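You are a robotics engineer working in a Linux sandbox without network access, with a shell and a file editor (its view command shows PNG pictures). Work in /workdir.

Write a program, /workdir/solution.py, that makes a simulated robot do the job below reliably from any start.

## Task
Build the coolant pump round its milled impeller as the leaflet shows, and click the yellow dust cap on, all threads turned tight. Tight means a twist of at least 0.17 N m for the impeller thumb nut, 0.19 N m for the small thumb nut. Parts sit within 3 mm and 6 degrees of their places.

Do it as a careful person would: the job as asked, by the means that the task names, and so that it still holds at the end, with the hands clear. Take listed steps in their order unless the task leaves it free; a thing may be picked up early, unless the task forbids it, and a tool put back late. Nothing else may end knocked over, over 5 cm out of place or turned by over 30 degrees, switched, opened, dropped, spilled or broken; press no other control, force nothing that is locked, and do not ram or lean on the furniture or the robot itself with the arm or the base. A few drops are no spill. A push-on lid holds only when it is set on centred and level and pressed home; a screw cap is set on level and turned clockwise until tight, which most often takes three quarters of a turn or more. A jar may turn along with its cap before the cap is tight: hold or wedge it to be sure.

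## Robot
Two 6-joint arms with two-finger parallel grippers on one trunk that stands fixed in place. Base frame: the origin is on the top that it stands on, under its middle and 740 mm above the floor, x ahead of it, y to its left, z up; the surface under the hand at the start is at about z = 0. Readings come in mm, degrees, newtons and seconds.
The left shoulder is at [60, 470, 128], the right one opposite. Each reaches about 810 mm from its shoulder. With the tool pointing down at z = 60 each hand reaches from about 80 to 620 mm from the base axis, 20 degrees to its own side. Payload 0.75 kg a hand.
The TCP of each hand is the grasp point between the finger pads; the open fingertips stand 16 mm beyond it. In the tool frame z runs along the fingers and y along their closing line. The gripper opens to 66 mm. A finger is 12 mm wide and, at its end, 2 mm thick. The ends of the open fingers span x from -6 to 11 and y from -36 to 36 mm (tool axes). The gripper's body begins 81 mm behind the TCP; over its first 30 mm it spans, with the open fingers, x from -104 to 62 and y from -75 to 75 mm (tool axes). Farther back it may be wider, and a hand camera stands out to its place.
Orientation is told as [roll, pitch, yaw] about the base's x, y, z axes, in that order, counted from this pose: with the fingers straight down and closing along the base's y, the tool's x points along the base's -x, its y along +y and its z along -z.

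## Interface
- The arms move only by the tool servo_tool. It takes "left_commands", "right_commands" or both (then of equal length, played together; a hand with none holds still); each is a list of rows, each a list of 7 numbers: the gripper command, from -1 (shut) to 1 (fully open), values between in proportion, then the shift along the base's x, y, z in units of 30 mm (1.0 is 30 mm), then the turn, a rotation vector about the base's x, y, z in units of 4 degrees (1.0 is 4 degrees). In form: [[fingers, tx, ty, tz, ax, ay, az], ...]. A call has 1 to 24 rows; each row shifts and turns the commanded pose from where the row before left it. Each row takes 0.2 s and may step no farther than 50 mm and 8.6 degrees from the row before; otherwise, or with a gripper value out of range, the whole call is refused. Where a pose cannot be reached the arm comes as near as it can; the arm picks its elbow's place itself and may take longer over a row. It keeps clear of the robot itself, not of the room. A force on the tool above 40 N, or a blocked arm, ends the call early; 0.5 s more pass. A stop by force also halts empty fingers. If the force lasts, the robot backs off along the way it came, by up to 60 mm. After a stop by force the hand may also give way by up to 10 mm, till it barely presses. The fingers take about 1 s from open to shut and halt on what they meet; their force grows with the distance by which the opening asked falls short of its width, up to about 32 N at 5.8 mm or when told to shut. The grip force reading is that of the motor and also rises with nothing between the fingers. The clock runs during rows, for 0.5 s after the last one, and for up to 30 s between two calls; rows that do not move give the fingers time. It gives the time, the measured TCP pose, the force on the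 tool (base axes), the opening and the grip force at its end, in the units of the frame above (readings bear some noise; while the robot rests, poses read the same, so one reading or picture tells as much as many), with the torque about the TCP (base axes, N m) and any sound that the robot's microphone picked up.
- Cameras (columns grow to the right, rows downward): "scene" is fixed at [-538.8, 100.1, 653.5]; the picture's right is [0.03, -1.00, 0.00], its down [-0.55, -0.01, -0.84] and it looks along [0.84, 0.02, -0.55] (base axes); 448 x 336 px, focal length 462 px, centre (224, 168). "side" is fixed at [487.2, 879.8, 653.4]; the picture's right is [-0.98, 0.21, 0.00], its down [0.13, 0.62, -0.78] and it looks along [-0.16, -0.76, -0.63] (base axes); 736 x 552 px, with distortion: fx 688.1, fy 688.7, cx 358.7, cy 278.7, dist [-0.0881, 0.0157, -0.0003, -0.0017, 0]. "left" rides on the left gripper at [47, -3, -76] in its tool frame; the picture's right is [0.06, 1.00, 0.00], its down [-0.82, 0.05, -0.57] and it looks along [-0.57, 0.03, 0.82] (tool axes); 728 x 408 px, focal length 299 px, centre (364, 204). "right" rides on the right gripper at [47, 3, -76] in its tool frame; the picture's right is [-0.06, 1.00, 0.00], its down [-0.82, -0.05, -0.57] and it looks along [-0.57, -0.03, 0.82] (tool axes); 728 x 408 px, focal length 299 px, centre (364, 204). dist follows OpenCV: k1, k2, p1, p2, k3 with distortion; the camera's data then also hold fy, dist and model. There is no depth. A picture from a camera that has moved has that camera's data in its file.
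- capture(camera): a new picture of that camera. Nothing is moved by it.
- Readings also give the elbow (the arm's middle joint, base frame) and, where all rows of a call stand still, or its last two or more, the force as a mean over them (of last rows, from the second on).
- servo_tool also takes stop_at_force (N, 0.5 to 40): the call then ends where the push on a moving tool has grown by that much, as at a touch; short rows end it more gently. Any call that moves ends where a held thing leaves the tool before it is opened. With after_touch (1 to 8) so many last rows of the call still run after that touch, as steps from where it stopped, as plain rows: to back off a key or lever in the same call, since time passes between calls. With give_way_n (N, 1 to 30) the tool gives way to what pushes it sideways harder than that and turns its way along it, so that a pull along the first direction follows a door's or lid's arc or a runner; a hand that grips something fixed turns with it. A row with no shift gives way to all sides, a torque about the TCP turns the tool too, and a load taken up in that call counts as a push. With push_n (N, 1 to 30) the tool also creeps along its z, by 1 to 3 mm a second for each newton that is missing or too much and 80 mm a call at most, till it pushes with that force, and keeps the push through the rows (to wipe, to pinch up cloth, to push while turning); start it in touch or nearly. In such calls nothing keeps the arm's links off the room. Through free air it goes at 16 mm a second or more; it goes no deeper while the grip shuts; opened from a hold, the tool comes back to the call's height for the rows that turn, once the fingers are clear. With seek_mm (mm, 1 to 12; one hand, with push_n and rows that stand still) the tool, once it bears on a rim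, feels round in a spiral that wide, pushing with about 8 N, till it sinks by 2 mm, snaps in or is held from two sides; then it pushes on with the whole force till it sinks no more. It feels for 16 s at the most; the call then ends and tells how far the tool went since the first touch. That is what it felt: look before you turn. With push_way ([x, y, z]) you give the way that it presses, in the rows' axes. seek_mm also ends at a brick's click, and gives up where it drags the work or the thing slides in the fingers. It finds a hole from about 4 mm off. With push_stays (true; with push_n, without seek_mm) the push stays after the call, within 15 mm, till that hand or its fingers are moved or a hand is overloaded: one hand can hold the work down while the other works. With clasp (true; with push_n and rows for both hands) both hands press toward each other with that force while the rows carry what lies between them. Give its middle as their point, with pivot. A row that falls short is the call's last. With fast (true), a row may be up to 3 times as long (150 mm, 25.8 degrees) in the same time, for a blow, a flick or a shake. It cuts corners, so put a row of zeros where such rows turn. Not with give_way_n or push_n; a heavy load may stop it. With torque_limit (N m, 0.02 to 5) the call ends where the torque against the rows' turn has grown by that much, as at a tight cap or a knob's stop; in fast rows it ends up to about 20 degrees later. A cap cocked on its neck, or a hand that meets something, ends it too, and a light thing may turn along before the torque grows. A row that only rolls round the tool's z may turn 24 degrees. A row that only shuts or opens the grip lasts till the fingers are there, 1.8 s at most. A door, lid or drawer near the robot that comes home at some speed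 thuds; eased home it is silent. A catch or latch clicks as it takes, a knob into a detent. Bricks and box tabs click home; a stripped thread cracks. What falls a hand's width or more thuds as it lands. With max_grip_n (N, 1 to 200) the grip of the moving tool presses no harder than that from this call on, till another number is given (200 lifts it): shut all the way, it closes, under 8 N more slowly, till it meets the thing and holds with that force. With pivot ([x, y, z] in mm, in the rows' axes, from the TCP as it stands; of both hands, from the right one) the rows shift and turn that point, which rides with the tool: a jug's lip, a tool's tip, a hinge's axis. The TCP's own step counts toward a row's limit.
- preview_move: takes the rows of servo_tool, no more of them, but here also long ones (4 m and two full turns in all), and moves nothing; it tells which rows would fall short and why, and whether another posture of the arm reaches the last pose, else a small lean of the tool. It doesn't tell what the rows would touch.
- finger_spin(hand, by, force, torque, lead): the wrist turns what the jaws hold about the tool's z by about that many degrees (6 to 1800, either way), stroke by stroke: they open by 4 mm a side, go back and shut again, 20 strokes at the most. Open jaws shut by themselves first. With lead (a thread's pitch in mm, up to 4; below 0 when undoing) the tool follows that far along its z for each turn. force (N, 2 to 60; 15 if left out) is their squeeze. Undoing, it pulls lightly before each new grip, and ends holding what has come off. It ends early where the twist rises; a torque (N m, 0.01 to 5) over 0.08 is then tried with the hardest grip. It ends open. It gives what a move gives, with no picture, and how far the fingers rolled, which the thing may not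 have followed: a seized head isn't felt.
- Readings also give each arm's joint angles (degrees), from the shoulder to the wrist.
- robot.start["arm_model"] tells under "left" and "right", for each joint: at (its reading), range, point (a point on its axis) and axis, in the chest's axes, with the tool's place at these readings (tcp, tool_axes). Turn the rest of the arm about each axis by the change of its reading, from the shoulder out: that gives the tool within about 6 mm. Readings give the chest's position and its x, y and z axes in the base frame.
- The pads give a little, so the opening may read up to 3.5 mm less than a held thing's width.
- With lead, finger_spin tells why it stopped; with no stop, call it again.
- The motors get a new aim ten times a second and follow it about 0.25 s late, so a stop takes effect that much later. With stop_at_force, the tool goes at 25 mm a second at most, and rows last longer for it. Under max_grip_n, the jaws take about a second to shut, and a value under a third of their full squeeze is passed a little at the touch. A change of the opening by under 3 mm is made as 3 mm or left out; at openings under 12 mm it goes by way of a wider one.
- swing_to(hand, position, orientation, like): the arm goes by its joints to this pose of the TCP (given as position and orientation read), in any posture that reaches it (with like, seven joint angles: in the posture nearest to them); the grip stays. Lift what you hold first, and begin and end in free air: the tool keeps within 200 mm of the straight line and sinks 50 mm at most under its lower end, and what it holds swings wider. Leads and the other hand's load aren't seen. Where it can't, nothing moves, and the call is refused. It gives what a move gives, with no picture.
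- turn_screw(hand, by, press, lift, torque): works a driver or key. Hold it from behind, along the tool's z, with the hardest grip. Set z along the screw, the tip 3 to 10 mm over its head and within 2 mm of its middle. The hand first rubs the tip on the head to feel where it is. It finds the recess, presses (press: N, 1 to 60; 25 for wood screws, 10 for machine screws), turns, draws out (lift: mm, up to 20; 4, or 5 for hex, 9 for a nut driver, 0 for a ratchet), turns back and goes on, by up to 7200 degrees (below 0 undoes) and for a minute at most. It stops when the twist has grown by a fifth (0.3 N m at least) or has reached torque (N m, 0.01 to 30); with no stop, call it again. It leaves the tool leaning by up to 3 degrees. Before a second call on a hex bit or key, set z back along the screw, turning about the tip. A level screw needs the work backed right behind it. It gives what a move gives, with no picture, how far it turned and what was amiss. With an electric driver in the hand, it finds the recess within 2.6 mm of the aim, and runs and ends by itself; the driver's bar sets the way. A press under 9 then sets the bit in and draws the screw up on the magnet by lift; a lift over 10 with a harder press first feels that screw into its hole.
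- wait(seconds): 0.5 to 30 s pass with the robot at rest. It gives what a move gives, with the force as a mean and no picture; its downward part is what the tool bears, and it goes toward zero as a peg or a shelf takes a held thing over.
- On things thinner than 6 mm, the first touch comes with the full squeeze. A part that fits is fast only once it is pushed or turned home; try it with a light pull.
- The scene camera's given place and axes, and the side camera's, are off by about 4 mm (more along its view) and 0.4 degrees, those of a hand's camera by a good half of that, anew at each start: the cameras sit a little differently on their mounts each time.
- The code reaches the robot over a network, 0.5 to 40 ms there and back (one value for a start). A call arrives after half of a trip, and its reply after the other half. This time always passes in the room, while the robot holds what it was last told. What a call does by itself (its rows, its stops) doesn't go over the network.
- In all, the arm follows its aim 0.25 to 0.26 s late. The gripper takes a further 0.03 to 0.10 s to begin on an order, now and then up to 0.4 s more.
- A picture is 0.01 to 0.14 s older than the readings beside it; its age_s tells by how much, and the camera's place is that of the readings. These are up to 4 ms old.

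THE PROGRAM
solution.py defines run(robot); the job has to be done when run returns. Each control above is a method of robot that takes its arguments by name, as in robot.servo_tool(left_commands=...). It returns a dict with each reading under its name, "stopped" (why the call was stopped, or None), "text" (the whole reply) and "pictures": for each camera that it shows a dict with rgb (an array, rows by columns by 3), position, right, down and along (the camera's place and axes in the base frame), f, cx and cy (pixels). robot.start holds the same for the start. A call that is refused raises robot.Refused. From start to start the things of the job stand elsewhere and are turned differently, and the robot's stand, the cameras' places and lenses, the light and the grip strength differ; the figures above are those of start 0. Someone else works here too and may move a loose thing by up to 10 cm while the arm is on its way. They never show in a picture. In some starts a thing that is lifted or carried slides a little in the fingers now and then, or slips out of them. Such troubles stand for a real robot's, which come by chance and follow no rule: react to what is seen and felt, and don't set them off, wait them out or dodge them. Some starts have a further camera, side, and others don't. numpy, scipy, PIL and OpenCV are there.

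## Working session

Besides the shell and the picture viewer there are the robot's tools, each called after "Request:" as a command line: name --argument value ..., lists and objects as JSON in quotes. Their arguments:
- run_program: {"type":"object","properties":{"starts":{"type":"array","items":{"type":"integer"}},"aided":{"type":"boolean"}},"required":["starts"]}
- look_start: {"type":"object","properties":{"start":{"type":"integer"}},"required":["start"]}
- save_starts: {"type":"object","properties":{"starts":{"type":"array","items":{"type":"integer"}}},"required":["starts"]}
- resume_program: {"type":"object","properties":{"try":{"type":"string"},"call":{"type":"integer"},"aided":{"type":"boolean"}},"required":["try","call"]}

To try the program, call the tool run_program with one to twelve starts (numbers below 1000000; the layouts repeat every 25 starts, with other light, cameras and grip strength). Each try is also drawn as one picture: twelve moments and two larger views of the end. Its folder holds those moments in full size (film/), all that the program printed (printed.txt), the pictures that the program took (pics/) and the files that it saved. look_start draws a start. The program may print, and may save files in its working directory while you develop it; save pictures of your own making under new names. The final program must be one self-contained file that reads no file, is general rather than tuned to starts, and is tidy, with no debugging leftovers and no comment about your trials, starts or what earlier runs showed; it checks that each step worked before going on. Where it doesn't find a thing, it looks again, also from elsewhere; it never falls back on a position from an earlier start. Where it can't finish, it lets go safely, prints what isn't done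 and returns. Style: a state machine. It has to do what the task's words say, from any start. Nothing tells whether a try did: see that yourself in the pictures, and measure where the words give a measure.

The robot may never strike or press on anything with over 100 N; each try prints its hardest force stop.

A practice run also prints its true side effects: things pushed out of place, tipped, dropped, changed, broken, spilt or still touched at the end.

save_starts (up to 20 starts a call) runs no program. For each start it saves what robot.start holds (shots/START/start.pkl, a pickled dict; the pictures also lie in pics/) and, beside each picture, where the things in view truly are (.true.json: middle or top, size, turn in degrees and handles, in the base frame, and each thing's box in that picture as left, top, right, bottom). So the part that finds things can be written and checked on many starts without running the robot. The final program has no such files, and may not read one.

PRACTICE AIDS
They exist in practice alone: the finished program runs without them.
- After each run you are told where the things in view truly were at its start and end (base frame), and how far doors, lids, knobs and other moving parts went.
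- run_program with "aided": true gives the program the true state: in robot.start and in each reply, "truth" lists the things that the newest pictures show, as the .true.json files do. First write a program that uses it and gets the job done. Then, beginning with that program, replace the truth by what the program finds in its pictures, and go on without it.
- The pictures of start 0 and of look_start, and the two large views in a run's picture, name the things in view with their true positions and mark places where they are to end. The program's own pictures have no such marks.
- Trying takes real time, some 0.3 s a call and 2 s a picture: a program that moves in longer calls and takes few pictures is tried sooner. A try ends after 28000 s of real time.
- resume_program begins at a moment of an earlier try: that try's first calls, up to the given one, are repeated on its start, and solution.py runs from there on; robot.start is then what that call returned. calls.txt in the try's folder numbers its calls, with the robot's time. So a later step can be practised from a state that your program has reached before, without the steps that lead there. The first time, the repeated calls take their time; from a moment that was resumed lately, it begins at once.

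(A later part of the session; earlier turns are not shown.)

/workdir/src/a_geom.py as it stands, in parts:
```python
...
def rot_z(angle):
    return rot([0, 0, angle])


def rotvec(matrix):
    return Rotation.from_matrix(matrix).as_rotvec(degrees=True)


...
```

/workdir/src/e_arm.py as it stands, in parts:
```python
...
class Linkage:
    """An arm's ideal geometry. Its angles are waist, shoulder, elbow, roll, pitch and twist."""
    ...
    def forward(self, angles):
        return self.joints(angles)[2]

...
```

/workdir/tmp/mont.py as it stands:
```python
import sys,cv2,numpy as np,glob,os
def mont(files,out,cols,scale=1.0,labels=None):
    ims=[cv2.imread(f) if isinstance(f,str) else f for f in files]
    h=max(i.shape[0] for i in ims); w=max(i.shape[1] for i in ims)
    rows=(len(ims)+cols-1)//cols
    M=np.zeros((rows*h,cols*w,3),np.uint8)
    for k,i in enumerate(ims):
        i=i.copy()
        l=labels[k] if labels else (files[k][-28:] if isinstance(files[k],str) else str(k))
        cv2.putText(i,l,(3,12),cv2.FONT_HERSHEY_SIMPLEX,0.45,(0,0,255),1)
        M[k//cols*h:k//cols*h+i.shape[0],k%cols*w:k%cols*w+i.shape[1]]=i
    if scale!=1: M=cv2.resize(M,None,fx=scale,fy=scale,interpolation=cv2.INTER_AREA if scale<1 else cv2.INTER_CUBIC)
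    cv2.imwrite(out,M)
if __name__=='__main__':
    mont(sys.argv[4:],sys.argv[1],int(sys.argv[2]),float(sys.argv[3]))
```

```bash
cd /workdir; cat dev/x_fric2.py; ls runs/00[3-7]*; python3 - <<'EOF'
import pickle,numpy as np
for n in range(0,25,2):
    s=pickle.load(open(f'/workdir/shots/{n}/start.pkl','rb'))
    print(n,s['left_position'],s['left_orientation'],s['left_ft_force'],s['left_wrist_torque'],'|',s['right_position'],s['right_orientation'],s['right_ft_force'])
print(s['arm_model']['left'])
EOF
```

```text
def run(robot):
    L=Lab(robot); arm,right=L.arms['left'],L.arms['right']; L.park(right)
    c=L.ped.T[:3,3]; b=bearing(c-arm.linkage.shoulder)
    L.travel(arm,pose(c+[0,0,165],rot_z(b)@DOWN)); rec=[]
    cur=arm.angles+arm.lead
    def step(tag,d,n=1,rest=0,**o):
        nonlocal cur
        d=np.array(d,float); arm.send(arm.rows([cur]+[cur+d*(k+1)/n for k in range(n)]+[cur+d]*rest),**o); cur=cur+d; note(tag)
    def note(tag):
        r=arm.reply; rec.append((tag,cur.copy(),arm.angles.copy(),r['left_joint angles'],arm.force.copy(),r['left_wrist_torque'],r['time'],r['left_position'],r['left_orientation']))
    I=np.eye(6); note('start')
    for k in range(4): step('zero',0*I[0])
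    for k in range(2): arm.take_readings(L.robot.wait(seconds=1)); note('wait')
    for j,d in((4,.1),(3,.1),(0,.06),(2,.15),(1,.25)):
        for sg,n in((1,8),(-1,14),(1,8)):
            for k in range(n): step(f'j{j}',I[j]*d*sg)
    J=arm.linkage.solve(shifted(arm.linkage.forward(cur),[0,0,-1]))-cur
    for rep in range(4):
        step('up',-J*30,3); step('down',J*30,3); step('zero',0*J)
    for rep in range(4):
        step('up',-J*30,3); step('downslow',J*30,10); step('zero',0*J)
    for k in range(12): step('d2',J*2)
    for k in range(2): arm.take_readings(L.robot.wait(seconds=1)); note('wait')
    pickle.dump((rec,arm.linkage.shoulder),open('log.pkl','wb'))
runs/003_start0:
calls.txt
film
film.png
log.pkl
pics
printed.txt
solution.py

runs/004_start0:
calls.txt
film
film.png
log.pkl
pics
printed.txt
solution.py

runs/005_start0:
calls.txt
film
film.png
log.pkl
pics
printed.txt
solution.py

runs/006_start0:
calls.txt
film
film.png
log.pkl
pics
printed.txt
solution.py

runs/006_start14:
calls.txt
film
film.png
log.pkl
pics
printed.txt
solution.py

runs/006_start4:
calls.txt
film
film.png
log.pkl
pics
printed.txt
solution.py

runs/007_start0:
calls.txt
film
film.png
log.pkl
pics
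printed.txt
solution.py

runs/007_start14:
calls.txt
film
film.png
log.pkl
pics
printed.txt
solution.py

runs/007_start4:
calls.txt
film
film.png
log.pkl
pics
printed.txt
solution.py
0 [301.1, 187.4, 255.5] [0.5, 0.3, 0.0] [-0.7, 0.0, 0.2] [-0.01, -0.01, 0.02] | [338.7, -104.3, 253.9] [-0.5, 0.4, 0.1] [2.0, 0.9, -0.2]
2 [321.6, 148.9, 254.3] [0.5, 0.4, -0.1] [0.3, -0.1, 0.4] [0.0, 0.02, -0.03] | [344.0, -85.7, 252.9] [-0.7, 0.5, 0.1] [-1.5, -0.1, -1.5]
4 [311.3, 169.7, 290.9] [0.6, 0.4, 0.0] [-0.5, -0.7, -0.2] [0.01, 0.03, -0.02] | [341.4, -95.7, 253.0] [-0.5, 0.4, 0.1] [-1.3, 0.1, 0.4]
6 [397.0, 469.3, 283.4] [0.1, 0.7, 0.1] [1.2, 1.3, 0.9] [0.0, 0.0, 0.05] | [318.0, -322.6, 287.1] [-0.3, 0.3, 0.1] [0.4, -0.6, 0.2]
8 [311.6, 169.3, 254.9] [0.5, 0.3, 0.0] [-0.7, 0.6, 0.6] [-0.03, 0.01, 0.0] | [346.0, -77.3, 253.4] [-0.6, 0.4, 0.2] [-0.3, 0.8, 0.5]
10 [323.8, 144.6, 254.7] [0.5, 0.4, -0.1] [-0.7, 1.1, -0.8] [-0.03, 0.0, 0.0] | [341.3, -96.0, 254.1] [-0.5, 0.3, 0.0] [0.2, 0.5, -0.6]
12 [350.7, 52.2, 252.4] [0.6, 0.5, -0.1] [0.2, 0.8, -0.8] [-0.06, -0.06, 0.01] | [278.0, -220.3, 298.5] [-0.3, 0.3, 0.1] [0.1, -0.1, 0.6]
14 [300.2, 470.6, 313.5] [0.1, 0.4, -0.1] [0.2, 0.6, 0.0] [0.03, 0.03, 0.0] | [282.7, -213.8, 317.9] [-0.2, 0.2, 0.1] [-0.3, -0.3, 0.6]
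16 [346.8, 74.0, 253.2] [0.6, 0.4, -0.1] [1.5, -1.4, 1.6] [0.06, 0.03, 0.0] | [301.7, -185.5, 277.1] [-0.4, 0.3, 0.0] [0.0, 0.1, -0.1]
18 [303.3, 183.8, 296.8] [0.4, 0.3, 0.0] [-0.6, 0.5, 0.3] [-0.06, -0.05, -0.02] | [341.5, -94.7, 253.9] [-0.6, 0.4, 0.1] [-0.1, -1.3, 0.6]
20 [328.8, 335.4, 255.1] [0.3, 0.5, 0.0] [-0.2, 0.2, 0.5] [0.05, 0.05, 0.03] | [289.8, -15.9, 252.7] [-0.6, 0.3, 0.1] [1.3, 0.3, 1.2]
22 [324.2, 143.7, 254.4] [0.6, 0.4, 0.0] [0.0, 0.8, -0.8] [0.0, -0.01, 0.01] | [330.3, -128.5, 253.9] [-0.7, 0.4, 0.1] [-0.5, -0.4, -0.5]
24 [346.0, 77.2, 252.7] [0.7, 0.5, -0.1] [-0.2, 1.7, -1.7] [-0.04, -0.06, 0.0] | [269.2, -230.2, 330.7] [-0.4, 0.3, 0.0] [0.1, 0.0, 0.6]
{'at': [53.93, 30.84, 0.0, 40.17, 0.02, 109.83, 53.79], 'range': [[-175.0, 175.0], [-104.0, 70.0], [0.0, 0.0], [2.0, 178.0], [-175.0, 175.0], [-105.0, 126.0], [-175.0, 175.0]], 'point': [[60.0, 470.0, -48.0], [60.0, 470.0, 0.0], [60.0, 470.0, 0.0], [180.7, 304.4, 227.1], [292.0, 151.5, 292.1], [347.7, 75.1, 324.7], [346.8, 76.3, 219.9]], 'axis': [[0.0, 0.0, -1.0], [0.8083, 0.5888, 0.0], [0.0, 0.0, 0.0], [0.8083, 0.5888, 0.0], [-0.5568, 0.7643, -0.3253], [0.8083, 0.5887, -0.0004], [0.009, -0.0117, 0.9999]], 'slides': [False, False, False, False, False, False, False], 'tcp': [346.0, 77.4, 124.9], 'tool_axes': [[-1.0, 0.0017, 0.0082], [0.0017, 0.9999, 0.0117], [-0.0082, 0.0117, -0.9999]]}
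```

```bash
cd /workdir; cat > tmp/k1.py <<'EOF'
import sys; sys.path.insert(0,'/workdir/dev')
from lib import *
st=pickle.load(open('/workdir/shots/0/start.pkl','rb'))
lk=Linkage(st['arm_model']['left'],np.array(st['chest position']))
print(lk.hand,lk.fore,lk.upper)
def taus(q,F,T):
    A=lk.forward(q); out=[]
    for i in range(6):
        B=lk.forward(q+np.eye(6)[i]*.01); d=np.radians(.01)
        out.append((B[:3,3]-A[:3,3])/1000/d@F+np.radians(rotvec(B[:3,:3]@A[:3,:3].T))/d@T)
    return np.array(out)
for run in ('007_start0','007_start4','007_start14'):
    rec,sh=pickle.load(open(f'/workdir/runs/{run}/log.pkl','rb'))
    lead=np.array([r[1]-r[2] for r in rec]); tau=np.array([taus(r[2],np.array(r[4]),np.array(r[5])) for r in rec])
    print(run,rec[0][2])
    for j in range(6):
        k,b=np.polyfit(lead[:,j],tau[:,j],1); res=tau[:,j]-k*lead[:,j]-b
        print(j,'k %.3f Nm/deg (%.1f/rad) neutral lead %.2f res %.3f tau range %.2f %.2f lead sd %.2f'%(k,k*57.3,-b/k,res.std(),*np.percentile(tau[:,j],[3,97]),lead[:,j].std()))
    if run=='007_start14':
        for r,l,t in list(zip(rec,lead,tau))[::2]: print(r[0],r[2]-rec[0][2],l,t)
EOF
python3 tmp/k1.py
```

```text
199.80923402085298 299.9750822985136 [ 59.54   0.   300.06]Traceback (most recent call last):
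  File "/workdir/tmp/k1.py", line 13, in <module>
    rec,sh=pickle.load(open(f'/workdir/runs/{run}/log.pkl','rb'))
    ^^^^^^
ValueError: too many values to unpack (expected 2)
```

```bash
cd /workdir; python3 - <<'EOF'
import pickle,glob
for f in sorted(glob.glob('/workdir/runs/00[3-9]*/log.pkl')):
    L=pickle.load(open(f,'rb')); print(f,type(L),len(L),type(L[0]),len(L[0]))
EOF
cat dev/x_fric.py
```

```text
/workdir/runs/003_start0/log.pkl <class 'list'> 25 <class 'tuple'> 2
/workdir/runs/004_start0/log.pkl <class 'list'> 101 <class 'tuple'> 2
/workdir/runs/005_start0/log.pkl <class 'list'> 113 <class 'tuple'> 2
/workdir/runs/006_start0/log.pkl <class 'list'> 144 <class 'tuple'> 2
/workdir/runs/006_start14/log.pkl <class 'list'> 102 <class 'tuple'> 2
/workdir/runs/006_start4/log.pkl <class 'list'> 102 <class 'tuple'> 2
/workdir/runs/007_start0/log.pkl <class 'list'> 6 <class 'tuple'> 3
/workdir/runs/007_start14/log.pkl <class 'list'> 6 <class 'tuple'> 3
/workdir/runs/007_start4/log.pkl <class 'list'> 6 <class 'tuple'> 3
/workdir/runs/008_start14/log.pkl <class 'list'> 34 <class 'dict'> 10
/workdir/runs/009_start14/log.pkl <class 'tuple'> 2 <class 'list'> 195
import pickle
def run(robot):
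    np.set_printoptions(suppress=True,precision=2,linewidth=200)
    cal=Calibration(); log=[]
    for hand,spots in(('left',[(276,120,200),(240,14,170),(250,400,90),(540,250,70)]),('right',[(200,-150,110),(60,-300,100)])):
        arm=Arm(robot,hand,cal); home=arm.angles.copy()
        def go(t,step=3):
            a=arm.angles+arm.lead; n=int(np.ceil(np.abs((t-a)*[1,1.2,1,.6,.6,.5]).max()/step)); arm.aim(np.linspace(a,t,n+1)[1:])
        for s in spots:
            T=pose(s,rot_z(bearing(np.array(s)-arm.linkage.shoulder))@DOWN)
            up=arm.linkage.solve(shifted(T,[0,0,60])); go(up); c=arm.linkage.solve(T); go(c)
            cur=c.copy(); D=np.array([.2,1.15,.6,.3,.35,.3]); rec=[]
            def step(d,n=1,rest=0):
                nonlocal cur
                arm.aim([cur+d*(k+1)/n for k in range(n)]+[cur+d]*rest); cur=cur+d; rec.append((cur.copy(),arm.angles.copy(),arm.force.copy(),arm.reply['time'],arm.reply['stopped']))
            sg=np.array([1,1,-1,1,1,1])
            step(sg*(D+.6),3); step(0*D); step(0*D,1,8)
            for k in range(14): step(-sg*D/4)
            for k in range(14): step(sg*D/4)
            for k in range(2):
                step(-sg*(2*D+.5),2); step(0*D); step(sg*(2*D+.5),2); step(0*D)
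            for k in range(6): step(sg*.06)
            log.append((hand,s,rec)); go(up)
        go(home)
    pickle.dump(log,open('log.pkl','wb'))
```

```bash
cd /workdir; sed -i "s/for run in ('007_start0','007_start4','007_start14')/for run in ('009_start14',)/; s/if run=='007_start14'/if 1/" tmp/k1.py; python3 tmp/k1.py
```

```text
199.80923402085298 299.9750822985136 [ 59.54   0.   300.06]
009_start14 [-73.46  33.13  55.02  -0.1   92.75  -0.06]
0 k -0.598 Nm/deg (-34.2/rad) neutral lead 0.05 res 0.294 tau range -0.54 0.53 lead sd 0.09
1 k -0.367 Nm/deg (-21.0/rad) neutral lead -0.76 res 1.789 tau range -2.62 2.99 lead sd 0.44
2 k -2.893 Nm/deg (-165.8/rad) neutral lead -0.86 res 2.997 tau range -3.98 5.55 lead sd 0.33
3 k -0.388 Nm/deg (-22.2/rad) neutral lead -0.00 res 0.129 tau range -0.26 0.28 lead sd 0.11
4 k -1.430 Nm/deg (-82.0/rad) neutral lead 0.75 res 1.967 tau range -2.30 3.90 lead sd 0.24
5 k 0.090 Nm/deg (5.1/rad) neutral lead 0.03 res 0.027 tau range -0.05 0.05 lead sd 0.07
start [0. 0. 0. 0. 0. 0.] [-0.2   0.27 -1.28 -0.02  0.16 -0.01] [ 0.27  2.91  5.95  0.18  4.32 -0.03]
zero [-0.02  0.04 -0.1  -0.   -0.03 -0.02] [-0.18  0.23 -1.17 -0.02  0.19  0.  ] [ 0.42  2.35  5.19  0.19  3.9  -0.02]
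zero [-0.02  0.11 -0.24 -0.   -0.06 -0.02] [-0.18  0.16 -1.03 -0.02  0.22  0.01] [-0.09  1.61  4.36 -0.02  3.48 -0.04]
wait [-0.06  0.1  -0.25 -0.   -0.15 -0.06] [-0.14  0.16 -1.02 -0.02  0.3   0.05] [ 0.03  0.49  2.42  0.04  2.25 -0.01]
j4 [-0.08  0.19 -0.36  0.   -0.22  0.02] [-0.12  0.08 -0.91 -0.03  0.58 -0.03] [-0.19 -0.64  0.16 -0.07  0.66  0.02]
j4 [-0.24  0.22 -0.29 -0.    0.06 -0.04] [ 0.04  0.04 -0.99 -0.02  0.49  0.03] [-0.13  2.26  5.77 -0.12  4.1   0.05]
j4 [-0.24  0.28 -0.42 -0.    0.14 -0.04] [ 0.04 -0.01 -0.86 -0.02  0.62  0.03] [-0.29 -0.44  0.6  -0.17  0.88  0.03]
j4 [-0.24  0.27 -0.37 -0.    0.1  -0.04] [ 0.04 -0.01 -0.9  -0.02  0.86  0.03] [-0.25 -0.31  0.39 -0.14  0.57  0.02]
j4 [-0.24  0.27 -0.33 -0.    0.06 -0.04] [ 0.04 -0.01 -0.94 -0.02  0.69  0.03] [-0.29 -0.55  0.22 -0.19  0.55  0.03]
j4 [-0.24  0.37 -0.45 -0.    0.19 -0.04] [ 0.04 -0.1  -0.82 -0.02  0.37  0.03] [ 0.05 -0.53  0.29  0.01  0.61  0.04]
j4 [-0.27  0.33 -0.45 -0.   -0.28 -0.07] [ 0.07 -0.06 -0.83 -0.02  0.63  0.06] [ 0.19 -2.16 -2.83  0.05 -1.33 -0.04]
j4 [-0.28  0.44 -0.43 -0.   -0.31 -0.08] [ 0.08 -0.17 -0.85 -0.02  0.46  0.06] [ 0.42 -1.32 -1.18  0.16 -0.25 -0.  ]
j4 [-0.28  0.37 -0.29 -0.   -0.48 -0.08] [ 0.08 -0.1  -0.99 -0.02  0.43  0.07] [0.38 1.62 3.4  0.2  2.45 0.02]
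j4 [-0.27  0.39 -0.32  0.   -0.66 -0.07] [ 0.07 -0.12 -0.96 -0.02  0.42  0.06] [ 0.33 -1.11 -1.03  0.13 -0.18 -0.  ]
j4 [-0.27  0.38 -0.28  0.   -0.7  -0.07] [ 0.07 -0.12 -1.   -0.02  0.26  0.06] [-0.39  0.82  2.4  -0.18  1.95 -0.02]
j4 [-0.28  0.34 -0.21  0.   -0.83 -0.07] [ 0.07 -0.07 -1.07 -0.03  0.59  0.06] [-0.26 -1.92 -2.6  -0.11 -1.23 -0.01]
j4 [-0.26  0.41 -0.28  0.   -0.74 -0.06] [ 0.06 -0.15 -1.   -0.02  0.69  0.05] [-0.58 -1.57 -2.06 -0.24 -0.91 -0.03]
j4 [-0.2   0.37 -0.19  0.   -0.79  0.  ] [-0.   -0.11 -1.09 -0.03  0.94 -0.01] [-0.3  -1.75 -2.35 -0.02 -1.18 -0.03]
j4 [-0.22  0.46 -0.61 -0.    0.16 -0.02] [ 0.02 -0.19 -0.66 -0.02  0.2   0.01] [0.43 2.84 6.02 0.04 4.07 0.02]
j3 [-0.21  0.5  -0.76 -0.    0.26 -0.01] [ 0.01 -0.23 -0.52  0.18  0.1   0.  ] [ 0.16 -0.72 -0.21 -0.03  0.3  -0.01]
j3 [-0.27  0.48 -0.45  0.4  -0.22 -0.06] [ 0.07 -0.21 -0.82 -0.02  0.58  0.04] [ 0.56 -2.54 -3.37  0.15 -1.64  0.03]
j3 [-0.27  0.45 -0.35  0.4  -0.3  -0.05] [ 0.07 -0.18 -0.93  0.18  0.65  0.04] [-0.18 -1.51 -1.37 -0.21 -0.31  0.01]
j3 [-0.28  0.47 -0.37  0.6  -0.2  -0.05] [ 0.08 -0.21 -0.9   0.18  0.55  0.04] [-0.2   1.12  2.54 -0.16  1.64  0.03]
j3 [-0.28  0.5  -0.44  0.6  -0.16 -0.06] [ 0.08 -0.23 -0.84 -0.02  0.52  0.05] [-0.47  1.75  3.82 -0.28  2.49  0.04]
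j3 [-0.26  0.52 -0.47  0.5  -0.15 -0.04] [ 0.06 -0.25 -0.81 -0.12  0.5   0.02] [-0.12 -1.03 -1.58  0.08 -0.88 -0.  ]
j3 [-0.27  0.48 -0.37  0.5  -0.21 -0.05] [ 0.07 -0.22 -0.91 -0.32  0.57  0.03] [ 0.41 -0.69 -1.07  0.27 -0.59 -0.02]
j3 [-0.29  0.44 -0.26  0.   -0.28  0.01] [ 0.09 -0.17 -1.02 -0.02  0.64 -0.02] [-0.41 -0.83 -0.84 -0.06 -0.26 -0.  ]
j3 [-0.3   0.43 -0.23  0.   -0.31  0.  ] [ 0.1  -0.17 -1.05 -0.22  0.66 -0.01] [0.31 0.78 1.69 0.2  1.18 0.01]
j3 [-0.3   0.46 -0.29  0.   -0.27 -0.  ] [ 0.1  -0.19 -0.98 -0.42  0.62 -0.01] [-0.06  0.33  1.47  0.07  1.23  0.03]
j3 [-0.29  0.56 -0.49 -0.5  -0.16 -0.02] [ 0.09 -0.29 -0.78 -0.12  0.52  0.  ] [-0.22  1.24  2.95  0.01  2.06 -0.05]
j3 [-0.24  0.59 -0.56 -0.5  -0.14 -0.06] [ 0.04 -0.33 -0.72  0.08  0.49  0.05] [-0.2  -0.19  0.08 -0.01  0.18 -0.03]
j3 [-0.22  0.54 -0.45 -0.4   0.01 -0.04] [ 0.02 -0.28 -0.82  0.18  0.35  0.02] [0.27 2.4  4.46 0.03 2.77 0.01]
j3 [-0.25  0.51 -0.38 -0.1  -0.13 -0.05] [ 0.05 -0.24 -0.9   0.08  0.49  0.04] [-0.02 -0.87 -1.53 -0.11 -0.77  0.02]
j3 [-0.25  0.63 -0.56 -0.1   0.03 -0.06] [ 0.05 -0.36 -0.71  0.28  0.32  0.04] [ 0.02 -0.01  0.8  -0.11  0.87 -0.01]
j0 [-0.23  0.55 -0.39 -0.1  -0.16 -0.03] [ 0.15 -0.28 -0.89  0.28  0.52  0.02] [-0.33 -1.56 -2.55 -0.23 -1.37 -0.02]
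j0 [-0.07  0.58 -0.42 -0.1  -0.16  0.13] [ 0.11 -0.31 -0.86  0.27  0.52 -0.14] [-0.1  -2.61 -3.17 -0.14 -1.39 -0.05]
j0 [ 0.02  0.58 -0.33  0.2  -0.25  0.03] [ 0.14 -0.32 -0.95 -0.03  0.61 -0.04] [-0.45 -2.11 -3.26 -0.25 -1.78  0.02]
j0 [ 0.03  0.65 -0.39  0.3  -0.16 -0.05] [ 0.25 -0.39 -0.88 -0.12  0.51  0.04] [-0.54 -1.48 -2.25 -0.29 -1.14  0.04]
j0 [ 0.04  0.63 -0.33  0.3  -0.2  -0.05] [ 0.12 -0.36 -0.95 -0.12  0.55  0.04] [ 0.38 -0.81 -1.26  0.05 -0.61  0.01]
j0 [ 0.04  0.62 -0.32  0.3  -0.3  -0.15] [ 0.   -0.35 -0.96 -0.12  0.66  0.14] [ 0.13 -1.35 -1.81  0.07 -0.8  -0.02]
j0 [ 0.    0.62 -0.32  0.3  -0.3  -0.08] [-0.08 -0.35 -0.96 -0.12  0.66  0.07] [0.02 0.86 1.78 0.07 1.2  0.04]
j0 [-0.13  0.67 -0.38  0.3  -0.29 -0.12] [-0.07 -0.4  -0.9  -0.12  0.64  0.11] [-0.13  2.01  3.8  -0.07  2.44 -0.  ]
j0 [-0.16  0.61 -0.55  0.3   0.04  0.06] [-0.16 -0.34 -0.73 -0.13  0.32 -0.07] [ 0.06  2.64  5.43  0.05  3.57 -0.02]
j0 [-0.31  0.64 -0.68  0.3   0.14  0.1 ] [-0.13 -0.38 -0.59 -0.13  0.22 -0.11] [-0.13  1.34  3.62  0.    2.68  0.01]
j0 [-0.37  0.6  -0.62  0.3   0.03  0.05] [-0.19 -0.33 -0.65 -0.13  0.33 -0.06] [0.38 1.34 3.11 0.22 2.2  0.01]
j0 [-0.33  0.62 -0.69  0.2   0.07  0.08] [-0.11 -0.36 -0.59 -0.03  0.29 -0.09] [ 0.25  1.02  2.8   0.16  2.1  -0.01]
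j0 [-0.38  0.71 -0.83  0.2   0.13  0.03] [ 0.05 -0.44 -0.45 -0.03  0.23 -0.05] [0.   0.11 1.72 0.12 1.53 0.01]
j0 [-0.32  0.72 -0.85  0.2   0.13  0.09] [ 0.12 -0.45 -0.43 -0.03  0.22 -0.1 ] [-0.48 -0.57 -0.18 -0.14  0.16 -0.05]
j0 [-0.2   0.72 -0.81  0.2   0.09  0.11] [ 0.12 -0.45 -0.47 -0.03  0.26 -0.12] [-0.22  0.81  2.05  0.03  1.39  0.02]
j2 [-0.18  0.67 -0.45  0.2  -0.12  0.03] [ 0.09 -0.41 -0.53 -0.03  0.48 -0.05] [ 0.32 -2.27 -3.56  0.25 -1.95  0.01]
j2 [-0.13  0.69 -0.01  0.2  -0.28  0.08] [ 0.05 -0.42 -0.66 -0.03  0.63 -0.09] [-0.45 -2.48 -4.16 -0.07 -2.5  -0.01]
j2 [-0.13  0.66  0.58  0.2  -0.44 -0.02] [ 0.05 -0.39 -0.96 -0.02  0.79  0.01] [ 0.02 -0.63 -1.43  0.08 -1.09 -0.01]
j2 [-0.12  0.71  0.56  0.3  -0.37  0.09] [ 0.04 -0.44 -0.64 -0.13  0.72 -0.11] [-0.13 -0.8  -1.25 -0.14 -0.93  0.02]
j2 [-0.14  0.75  0.35  0.3   0.1   0.08] [ 0.06 -0.49 -0.73 -0.13  0.26 -0.09] [0.08 1.57 3.25 0.09 2.21 0.04]
j2 [-0.14  0.71  0.38  0.3   0.01  0.07] [ 0.06 -0.44 -1.06 -0.13  0.35 -0.08] [0.15 1.85 3.17 0.06 1.98 0.01]
j2 [-0.15  0.7   0.37  0.3  -0.27  0.06] [ 0.07 -0.44 -1.35 -0.13  0.63 -0.07] [ 0.02  2.65  4.59 -0.05  2.77  0.05]
j2 [-0.22  0.73 -0.22  0.3   0.09 -0.01] [ 0.14 -0.47 -1.06 -0.12  0.27 -0.  ] [0.31 2.67 4.91 0.07 3.02 0.03]
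j2 [-0.23  0.69 -0.11  0.3  -0.38  0.08] [ 0.15 -0.42 -1.47 -0.13  0.73 -0.1 ] [ 0.04  2.68  4.58 -0.09  2.79 -0.01]
j2 [-0.23  0.67 -0.97  0.3  -0.01  0.08] [ 0.15 -0.41 -0.91 -0.13  0.36 -0.09] [ 0.27  3.1   5.38  0.07  3.27 -0.04]
j2 [-0.22  0.8  -1.48  0.3   0.28  0.09] [ 0.14 -0.54 -0.7  -0.13  0.08 -0.1 ] [-0.13  3.    5.53 -0.06  3.53 -0.01]
j2 [-0.24  0.77 -1.51  0.3   0.13  0.07] [ 0.16 -0.51 -0.37 -0.13  0.22 -0.08] [ 0.8  -1.68 -2.04  0.31 -0.86 -0.02]
j2 [-0.27  0.74 -0.8   0.3  -0.34  0.05] [ 0.19 -0.47 -0.78 -0.13  0.7  -0.06] [-0.55 -2.44 -4.07 -0.07 -2.37 -0.01]
j2 [-0.26  0.81 -0.87  0.3  -0.23  0.05] [ 0.18 -0.54 -0.4  -0.13  0.59 -0.06] [ 0.05 -0.74 -0.66  0.12 -0.28 -0.03]
j2 [-0.22  0.63 -0.11  0.3  -0.42  0.09] [ 0.14 -0.36 -0.87 -0.13  0.78 -0.1 ] [ 0.55 -2.13 -3.76  0.3  -2.28 -0.01]
j1 [-0.26  0.75 -0.05  0.3  -0.19  0.05] [ 0.18  0.02 -0.92 -0.13  0.55 -0.06] [ 0.2   1.13  3.23 -0.02  2.29  0.01]
j1 [-0.23  0.75  0.2   0.3  -0.55  0.08] [ 0.15  0.51 -1.18 -0.13  0.91 -0.1 ] [ 0.38 -2.62 -2.67  0.08 -0.9   0.01]
j1 [-0.22  1.43  0.05  0.3  -0.08  0.09] [ 0.14  0.34 -1.02 -0.13  0.43 -0.1 ] [ 0.25  0.23  1.63  0.07  1.58 -0.03]
j1 [-0.3   1.83  0.08  0.4  -0.41  0.02] [ 0.22  0.43 -1.06 -0.22  0.77 -0.03] [ 0.16 -1.6  -0.73 -0.04  0.32 -0.04]
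j1 [-0.29  1.85  0.07  0.4  -0.32  0.03] [ 0.21 -0.08 -1.05 -0.22  0.68 -0.04] [-0.08 -1.01 -0.04  0.05  0.59 -0.04]
j1 [-0.25  1.89  0.01  0.4  -0.19 -0.03] [ 0.16 -0.62 -0.98 -0.22  0.55  0.01] [-0.07 -0.19 -0.49 -0.02 -0.28 -0.04]
j1 [-0.24  1.78 -0.22  0.4   0.15 -0.02] [ 0.16 -1.01 -0.75 -0.22  0.21  0.01] [-0.48  0.99  0.92 -0.32  0.36 -0.01]
j1 [-0.2   1.86 -0.33  0.3  -0.23  0.01] [ 0.12 -1.59 -0.65 -0.12  0.58 -0.02] [-0.25  1.04 -0.76 -0.02 -1.52 -0.  ]
j1 [-0.17  1.69 -0.24  0.2  -0.06  0.04] [ 0.09 -1.93 -0.74 -0.02  0.41 -0.05] [ 0.14 -0.95 -4.4   0.11 -3.51 -0.03]
j1 [-0.19  1.64 -0.3   0.2  -0.04  0.01] [ 0.11 -2.37 -0.68 -0.02  0.4  -0.03] [-0.23  2.99  1.41 -0.   -0.54  0.02]
j1 [-0.17  0.79 -0.13  0.2  -0.06  0.04] [ 0.09 -2.03 -0.85 -0.03  0.42 -0.05] [ 0.07  3.05  1.46 -0.02 -0.53 -0.02]
j1 [-0.19  0.71 -0.03  0.2  -0.48  0.01] [ 0.11 -1.44 -0.94 -0.02  0.83 -0.03] [-0.03 -1.82 -5.55 -0.08 -4.13  0.  ]
j1 [-0.16  0.84 -0.29  0.2  -0.15  0.05] [ 0.08 -1.07 -0.69 -0.03  0.5  -0.06] [-0.39 -0.98 -2.69 -0.23 -1.83  0.01]
j1 [-0.16  0.82 -0.3   0.2  -0.02  0.05] [ 0.08 -0.56 -0.68 -0.03  0.38 -0.06] [-0.17 -0.01 -0.13 -0.06  0.07 -0.02]
j1 [-0.16  0.81 -0.28  0.2  -0.13  0.05] [ 0.08 -0.05 -0.69 -0.03  0.48 -0.06] [-0.38 -1.34 -1.84 -0.04 -0.83 -0.02]
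down [-0.17  0.83 -0.61  0.2   0.07  0.04] [ 0.09 -0.07 -0.37 -0.03  0.28 -0.05] [-0.24 -2.92 -3.39 -0.02 -1.45 -0.04]
up [-0.15  0.8  -5.15  0.2   5.05  0.07] [ 0.07  0.25 -2.05 -0.03  1.24 -0.07] [-0.25  2.69  5.35  0.02  3.68 -0.01]
zero [-0.13  0.8  -0.31  0.2  -0.18  0.07] [ 0.05 -0.03 -0.66 -0.03  0.54 -0.09] [-0.26 -2.57 -3.05 -0.02 -1.31 -0.03]
down [-0.13  0.8  -0.06  0.2  -0.35  0.08] [ 0.04 -0.04 -0.92 -0.03  0.7  -0.1 ] [ 0.1  -2.39 -3.3   0.12 -1.67 -0.04]
up [-0.11  0.89 -5.42  0.2   5.12  0.01] [ 0.03  0.15 -1.78 -0.02  1.17 -0.01] [-0.02  2.95  5.44  0.07  3.63 -0.01]
zero [-0.13  0.82  0.17  0.2  -0.39  0.08] [ 0.05 -0.05 -1.15 -0.03  0.74 -0.09] [ 0.15 -2.31 -3.32  0.12 -1.68 -0.05]
downslow [-0.1   0.82 -0.25  0.2  -0.18  0.11] [ 0.02 -0.06 -0.73 -0.03  0.53 -0.12] [ 0.17 -2.62 -3.36  0.13 -1.57 -0.03]
up [-0.08  0.99 -5.08  0.1   4.99  0.02] [ 0.    0.06 -2.12  0.08  1.3  -0.03] [-0.06  2.76  5.16  0.05  3.44 -0.01]
zero [-0.08  0.89 -0.27  0.1  -0.23  0.02] [ 0.   -0.13 -0.71  0.08  0.58 -0.03] [-0.23 -2.09 -2.84 -0.06 -1.37 -0.01]
downslow [-0.08  0.85  0.3   0.1  -0.45  0.12] [ 0.   -0.09 -1.28  0.07  0.81 -0.13] [ 0.38 -2.52 -3.94  0.22 -2.15 -0.01]
up [-0.05  0.99 -4.84  0.1   4.85  0.05] [-0.03  0.06 -2.35  0.08  1.44 -0.06] [ 0.08  2.54  4.47  0.04  2.86 -0.05]
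zero [-0.08  0.94  0.03  0.1  -0.28  0.12] [ 0.   -0.18 -1.01  0.07  0.63 -0.14] [ 0.12 -1.95 -3.34  0.07 -1.92 -0.03]
d2 [-0.09  0.87  0.99  0.1  -1.17  0.12] [ 0.   -0.14 -1.14  0.07  0.73 -0.13] [-0.1  -1.43 -1.73 -0.03 -0.71  0.01]
d2 [-0.08  0.94  1.4   0.1  -1.85  0.12] [ 0.   -0.25 -0.72  0.07  0.62 -0.14] [ 0.13 -2.77 -3.64  0.12 -1.72 -0.  ]
d2 [-0.1   0.88  2.37  0.1  -2.65  0.11] [ 0.01 -0.23 -0.86  0.07  0.63 -0.12] [ 0.1  -1.85 -3.23  0.07 -1.8   0.01]
d2 [-0.11  0.93  3.09  0.1  -3.42  0.1 ] [ 0.03 -0.32 -0.75  0.07  0.61 -0.11] [ 0.19 -2.77 -3.69  0.11 -1.74 -0.  ]
d2 [-0.1   0.85  4.42  0.1  -4.47  0.1 ] [ 0.02 -0.27 -1.25  0.07  0.87 -0.12] [-0.15 -2.2  -3.88 -0.06 -2.18 -0.01]
d2 [-0.11  0.89  4.81  0.1  -5.1   0.09] [ 0.03 -0.35 -0.81  0.07  0.7  -0.11] [-0.22 -1.8  -3.44 -0.07 -1.98 -0.01]
wait [-0.09  0.9   4.91  0.1  -5.11  0.12] [ 0.01 -0.36 -0.91  0.07  0.71 -0.13] [-0.21 -1.81 -2.89 -0.06 -1.5  -0.03]
```

```bash
cd /workdir; cat > tmp/k2.py <<'EOF'
import sys; sys.path.insert(0,'/workdir/dev')
from lib import *
st=pickle.load(open('/workdir/shots/0/start.pkl','rb'))
lk=Linkage(st['arm_model']['left'],np.array(st['chest position']))
rec,sh=pickle.load(open(f'/workdir/runs/009_start14/log.pkl','rb'))
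lead=np.array([r[1]-r[2] for r in rec]); W=[]
for r in rec:
    R=rot_z(r[2][0]); W.append(np.r_[np.array(r[4])@R,np.array(r[5])@R])
W=np.array(W)
n=[i for i,r in enumerate(rec) if r[0] in('j0','j1','j2','j3','j4','zero','wait')]
X=np.c_[W,np.ones(len(W))][n]
for j in range(6):
    c,*_=np.linalg.lstsq(X,lead[n,j],rcond=None); print(j,np.round(c,3),'res',(lead[n,j]-X@c).std().round(3),'sd',lead[n,j].std().round(3))
for i in n:
    if rec[i][0] in('j1','j2'): print(rec[i][0],rec[i][2]-rec[0][2],lead[i],W[i])
EOF
python3 tmp/k2.py
```

```text
0 [ 0.   -0.01  0.01 -0.29 -0.24  0.12  0.08] res 0.078 sd 0.091
1 [-0.09 -0.    0.23 -0.06  0.01 -0.31 -0.52] res 0.177 sd 0.459
2 [ 0.01 -0.    0.01  0.61 -0.41 -0.01 -0.83] res 0.182 sd 0.201
3 [-0.   -0.04  0.   -0.56  0.07  0.96 -0.05] res 0.103 sd 0.118
4 [ 0.   -0.02  0.04 -0.11 -0.43 -0.49  0.53] res 0.154 sd 0.19
5 [-0.   -0.01 -0.   -0.09  0.07 -0.38 -0.02] res 0.061 sd 0.063
j2 [-0.16  0.66 -0.67  0.2   0.01  0.05] [ 0.08 -0.39 -0.46 -0.03  0.34 -0.06] [10.62 -0.41  5.4   0.09  0.26  0.  ]
j2 [-0.18  0.67 -0.45  0.2  -0.12  0.03] [ 0.09 -0.41 -0.53 -0.03  0.48 -0.05] [11.65  0.64  5.7   0.12  0.36 -0.01]
j2 [-0.17  0.73 -0.28  0.2  -0.25  0.04] [ 0.09 -0.47 -0.55 -0.03  0.61 -0.05] [12.58  0.26  5.7   0.1   0.34 -0.01]
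j2 [-0.13  0.69 -0.01  0.2  -0.28  0.08] [ 0.05 -0.42 -0.66 -0.03  0.63 -0.09] [13.61 -0.88  5.8   0.11  0.19  0.01]
j2 [-0.13  0.66  0.58  0.2  -0.44  0.08] [ 0.05 -0.39 -1.11 -0.03  0.79 -0.09] [ 9.69 -1.08  3.2   0.1  -0.02  0.02]
j2 [-0.13  0.66  0.58  0.2  -0.44 -0.02] [ 0.05 -0.39 -0.96 -0.02  0.79  0.01] [ 4.9   0.02  1.2   0.08 -0.12  0.01]
j2 [-0.13  0.63  0.64  0.2  -0.48 -0.02] [ 0.05 -0.37 -0.87 -0.02  0.83  0.01] [11.51 -0.57  5.    0.08  0.21  0.04]
j2 [-0.12  0.71  0.56  0.3  -0.37  0.09] [ 0.04 -0.44 -0.64 -0.13  0.72 -0.11] [ 3.17 -0.2   1.1  -0.1  -0.3  -0.02]
j2 [-0.13  0.73  0.52  0.3  -0.25  0.08] [ 0.05 -0.47 -0.74 -0.13  0.6  -0.09] [-6.   -0.21 -3.1   0.11 -0.33  0.01]
j2 [-0.14  0.75  0.35  0.3   0.1   0.08] [ 0.06 -0.49 -0.73 -0.13  0.26 -0.09] [-11.4    0.23  -3.6    0.05  -0.04  -0.04]
j2 [-0.14  0.78  0.29  0.3   0.13  0.08] [ 0.06 -0.51 -0.82 -0.13  0.22 -0.09] [-11.35   0.74  -4.2    0.02  -0.07  -0.07]
j2 [-0.14  0.71  0.38  0.3   0.01  0.07] [ 0.06 -0.44 -1.06 -0.13  0.35 -0.08] [-10.23   0.3   -4.1    0.    -0.03  -0.01]
j2 [-0.15  0.68  0.43  0.3  -0.31  0.06] [ 0.07 -0.41 -1.26 -0.13  0.67 -0.08] [ 8.06  0.13  2.8  -0.08  0.38 -0.03]
j2 [-0.15  0.7   0.37  0.3  -0.27  0.06] [ 0.07 -0.44 -1.35 -0.13  0.63 -0.07] [-15.29   0.12  -6.3   -0.07  -0.25  -0.05]
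j2 [-0.21  0.71 -0.    0.3  -0.1   0.  ] [ 0.13 -0.44 -1.12 -0.12  0.46 -0.02] [-17.29   0.38  -7.    -0.07  -0.3   -0.03]
j2 [-0.22  0.73 -0.22  0.3   0.09 -0.01] [ 0.14 -0.47 -1.06 -0.12  0.27 -0.  ] [-17.11   0.63  -6.7   -0.05  -0.36  -0.03]
j2 [-0.23  0.66 -0.04  0.3  -0.42  0.09] [ 0.15 -0.4  -1.38 -0.13  0.77 -0.1 ] [ 6.8   0.82  4.   -0.11  0.33  0.01]
j2 [-0.23  0.69 -0.11  0.3  -0.38  0.08] [ 0.15 -0.42 -1.47 -0.13  0.73 -0.1 ] [-15.1    0.04  -6.3   -0.09  -0.2    0.01]
j2 [-0.21  0.73 -0.94  0.3   0.1   0.11] [ 0.13 -0.47 -0.79 -0.13  0.25 -0.12] [-19.71   0.67  -7.1   -0.1   -0.34  -0.04]
j2 [-0.23  0.67 -0.97  0.3  -0.01  0.08] [ 0.15 -0.41 -0.91 -0.13  0.36 -0.09] [-18.21   0.43  -7.7   -0.01  -0.35   0.04]
j2 [-0.23  0.74 -1.11  0.3   0.08  0.08] [ 0.15 -0.47 -0.91 -0.13  0.28 -0.1 ] [-15.3    0.41  -5.8    0.02  -0.12   0.01]
j2 [-0.22  0.8  -1.48  0.3   0.28  0.09] [ 0.14 -0.54 -0.7  -0.13  0.08 -0.1 ] [-19.26  -0.3   -7.5    0.    -0.3    0.01]
j2 [-0.23  0.69 -1.38  0.3  -0.01  0.08] [ 0.15 -0.42 -0.65 -0.13  0.37 -0.09] [ 7.18 -0.02  3.7   0.    0.33 -0.02]
j2 [-0.24  0.77 -1.51  0.3   0.13  0.07] [ 0.16 -0.51 -0.37 -0.13  0.22 -0.08] [5.86 1.52 4.2  0.01 0.31 0.02]
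j2 [-0.22  0.75 -1.23  0.3  -0.12  0.1 ] [ 0.14 -0.48 -0.49 -0.13  0.47 -0.11] [ 1.52  0.91  1.4   0.11 -0.09  0.05]
j2 [-0.27  0.74 -0.8   0.3  -0.34  0.05] [ 0.19 -0.47 -0.78 -0.13  0.7  -0.06] [13.65 -1.07  6.1   0.14  0.34  0.01]
j2 [-0.26  0.81 -0.9   0.3  -0.21  0.05] [ 0.18 -0.54 -0.53 -0.13  0.57 -0.06] [ 1.92  0.17  1.8   0.08 -0.08  0.02]
j2 [-0.26  0.81 -0.87  0.3  -0.23  0.05] [ 0.18 -0.54 -0.4  -0.13  0.59 -0.06] [ 0.95  0.04  1.3   0.11 -0.09  0.03]
j2 [-0.25  0.77 -0.6   0.3  -0.27  0.06] [ 0.17 -0.5  -0.53 -0.13  0.63 -0.08] [ 9.32  0.51  4.2   0.11  0.12 -0.02]
j2 [-0.22  0.63 -0.11  0.3  -0.42  0.09] [ 0.14 -0.36 -0.87 -0.13  0.78 -0.1 ] [12.71  1.07  5.2   0.08  0.24  0.01]
j1 [-0.23  0.62 -0.07  0.3  -0.45  0.08] [ 0.15 -0.11 -0.9  -0.13  0.8  -0.09] [ 8.97 -0.33  4.9   0.07  0.22 -0.02]
j1 [-0.26  0.75 -0.05  0.3  -0.19  0.05] [ 0.18  0.02 -0.92 -0.13  0.55 -0.06] [-13.12   0.39  -3.4   -0.09  -0.32  -0.01]
j1 [-0.26  0.72  0.01  0.3  -0.23  0.06] [ 0.18  0.3  -0.99 -0.13  0.59 -0.07] [ 1.06 -0.31  4.1  -0.1   0.32  0.01]
j1 [-0.23  0.75  0.2   0.3  -0.55  0.08] [ 0.15  0.51 -1.18 -0.13  0.91 -0.1 ] [ 6.27  0.77  6.   -0.08  0.33 -0.01]
j1 [-0.23  1.42  0.06  0.3  -0.08  0.08] [ 0.15  0.09 -1.04 -0.13  0.44 -0.09] [-23.04  -0.76  -5.8    0.    -0.3    0.  ]
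j1 [-0.22  1.43  0.05  0.3  -0.08  0.09] [ 0.14  0.34 -1.02 -0.13  0.43 -0.1 ] [-6.76  0.41 -0.2  -0.01  0.23  0.03]
j1 [-0.23  1.54  0.1   0.3  -0.44  0.08] [ 0.15  0.48 -1.08 -0.13  0.79 -0.09] [-4.27 -0.    1.6  -0.06  0.33 -0.01]
j1 [-0.3   1.83  0.08  0.4  -0.41  0.02] [ 0.22  0.43 -1.06 -0.22  0.77 -0.03] [-0.45  0.24  3.5  -0.09  0.2   0.04]
j1 [-0.29  1.81  0.14  0.4  -0.45  0.02] [ 0.21  0.21 -1.12 -0.22  0.8  -0.03] [-12.1    0.3   -2.9   -0.08  -0.35   0.  ]
j1 [-0.29  1.85  0.07  0.4  -0.32  0.03] [ 0.21 -0.08 -1.05 -0.22  0.68 -0.04] [-2.36 -0.25  2.1   0.1   0.1   0.04]
j1 [-0.28  1.82  0.12  0.4  -0.34 -0.07] [ 0.2  -0.31 -1.09 -0.22  0.69  0.05] [-8.19 -0.22 -2.6   0.07 -0.33  0.06]
j1 [-0.25  1.89  0.01  0.4  -0.19 -0.03] [ 0.16 -0.62 -0.98 -0.22  0.55  0.01] [ 2.13 -0.21  0.7   0.02  0.14  0.04]
j1 [-0.24  1.87 -0.35  0.4   0.27 -0.02] [ 0.16 -0.86 -0.63 -0.22  0.08  0.01] [-15.51   0.05  -6.8   -0.02  -0.34   0.02]
j1 [-0.24  1.78 -0.22  0.4   0.15 -0.02] [ 0.16 -1.01 -0.75 -0.22  0.21  0.01] [-1.64 -0.98 -1.9  -0.12  0.05  0.02]
j1 [-0.21  1.88 -0.36  0.3  -0.23  0.01] [ 0.12 -1.36 -0.62 -0.12  0.58 -0.02] [20.63 -0.73  4.4   0.08  0.36  0.03]
j1 [-0.2   1.86 -0.33  0.3  -0.23  0.01] [ 0.12 -1.59 -0.65 -0.12  0.58 -0.02] [ 5.9  -0.48 -2.5   0.08 -0.33  0.  ]
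j1 [-0.23  1.81 -0.28  0.3   0.07 -0.02] [ 0.15 -1.79 -0.7  -0.12  0.29  0.  ] [ 0.55 -1.31 -3.    0.1  -0.06  0.01]
j1 [-0.17  1.69 -0.24  0.2  -0.06  0.04] [ 0.09 -1.93 -0.74 -0.02  0.41 -0.05] [19.45  0.23  3.1   0.06  0.35  0.03]
j1 [-0.17  1.72 -0.34  0.2   0.02  0.04] [ 0.09 -2.2  -0.64 -0.02  0.33 -0.05] [ 2.89  0.61 -4.5   0.06 -0.29  0.03]
j1 [-0.19  1.64 -0.3   0.2  -0.04  0.01] [ 0.11 -2.37 -0.68 -0.02  0.4  -0.03] [ 0.71 -0.42 -6.5   0.09 -0.35 -0.02]
j1 [-0.15  0.84 -0.18  0.2  -0.26  0.06] [ 0.07 -1.83 -0.8  -0.03  0.62 -0.07] [21.88 -0.39  3.1  -0.04  0.29 -0.02]
j1 [-0.17  0.79 -0.13  0.2  -0.06  0.04] [ 0.09 -2.03 -0.85 -0.03  0.42 -0.05] [ 0.76  0.09 -6.6  -0.04 -0.34  0.02]
j1 [-0.17  0.8  -0.19  0.2  -0.    0.04] [ 0.09 -1.78 -0.79 -0.03  0.36 -0.05] [11.81 -0.24  1.   -0.07  0.25 -0.01]
j1 [-0.19  0.71 -0.03  0.2  -0.48  0.01] [ 0.11 -1.44 -0.94 -0.02  0.83 -0.03] [22.5  -0.03  5.2  -0.08  0.35  0.  ]
j1 [-0.16  0.81 -0.22  0.2  -0.19  0.05] [ 0.08 -1.3  -0.75 -0.03  0.54 -0.06] [ 7.87  0.19  0.5  -0.07 -0.02  0.02]
j1 [-0.16  0.84 -0.29  0.2  -0.15  0.05] [ 0.08 -1.07 -0.69 -0.03  0.5  -0.06] [11.04 -0.74  3.1  -0.08  0.36 -0.01]
j1 [-0.17  0.76 -0.19  0.2  -0.07  0.04] [ 0.08 -0.75 -0.78 -0.03  0.42 -0.06] [-5.66 -0.11 -3.2   0.02 -0.04 -0.02]
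j1 [-0.16  0.82 -0.3   0.2  -0.02  0.05] [ 0.08 -0.56 -0.68 -0.03  0.38 -0.06] [ 1.25 -0.37  0.7   0.01  0.32  0.02]
j1 [-0.16  0.82 -0.32  0.2  -0.    0.05] [ 0.08 -0.31 -0.66 -0.03  0.36 -0.06] [-5.94 -1.07 -1.2   0.1  -0.12  0.02]
j1 [-0.16  0.81 -0.28  0.2  -0.13  0.05] [ 0.08 -0.05 -0.69 -0.03  0.48 -0.06] [ 5.82 -0.77  3.5   0.12  0.32  0.02]
```

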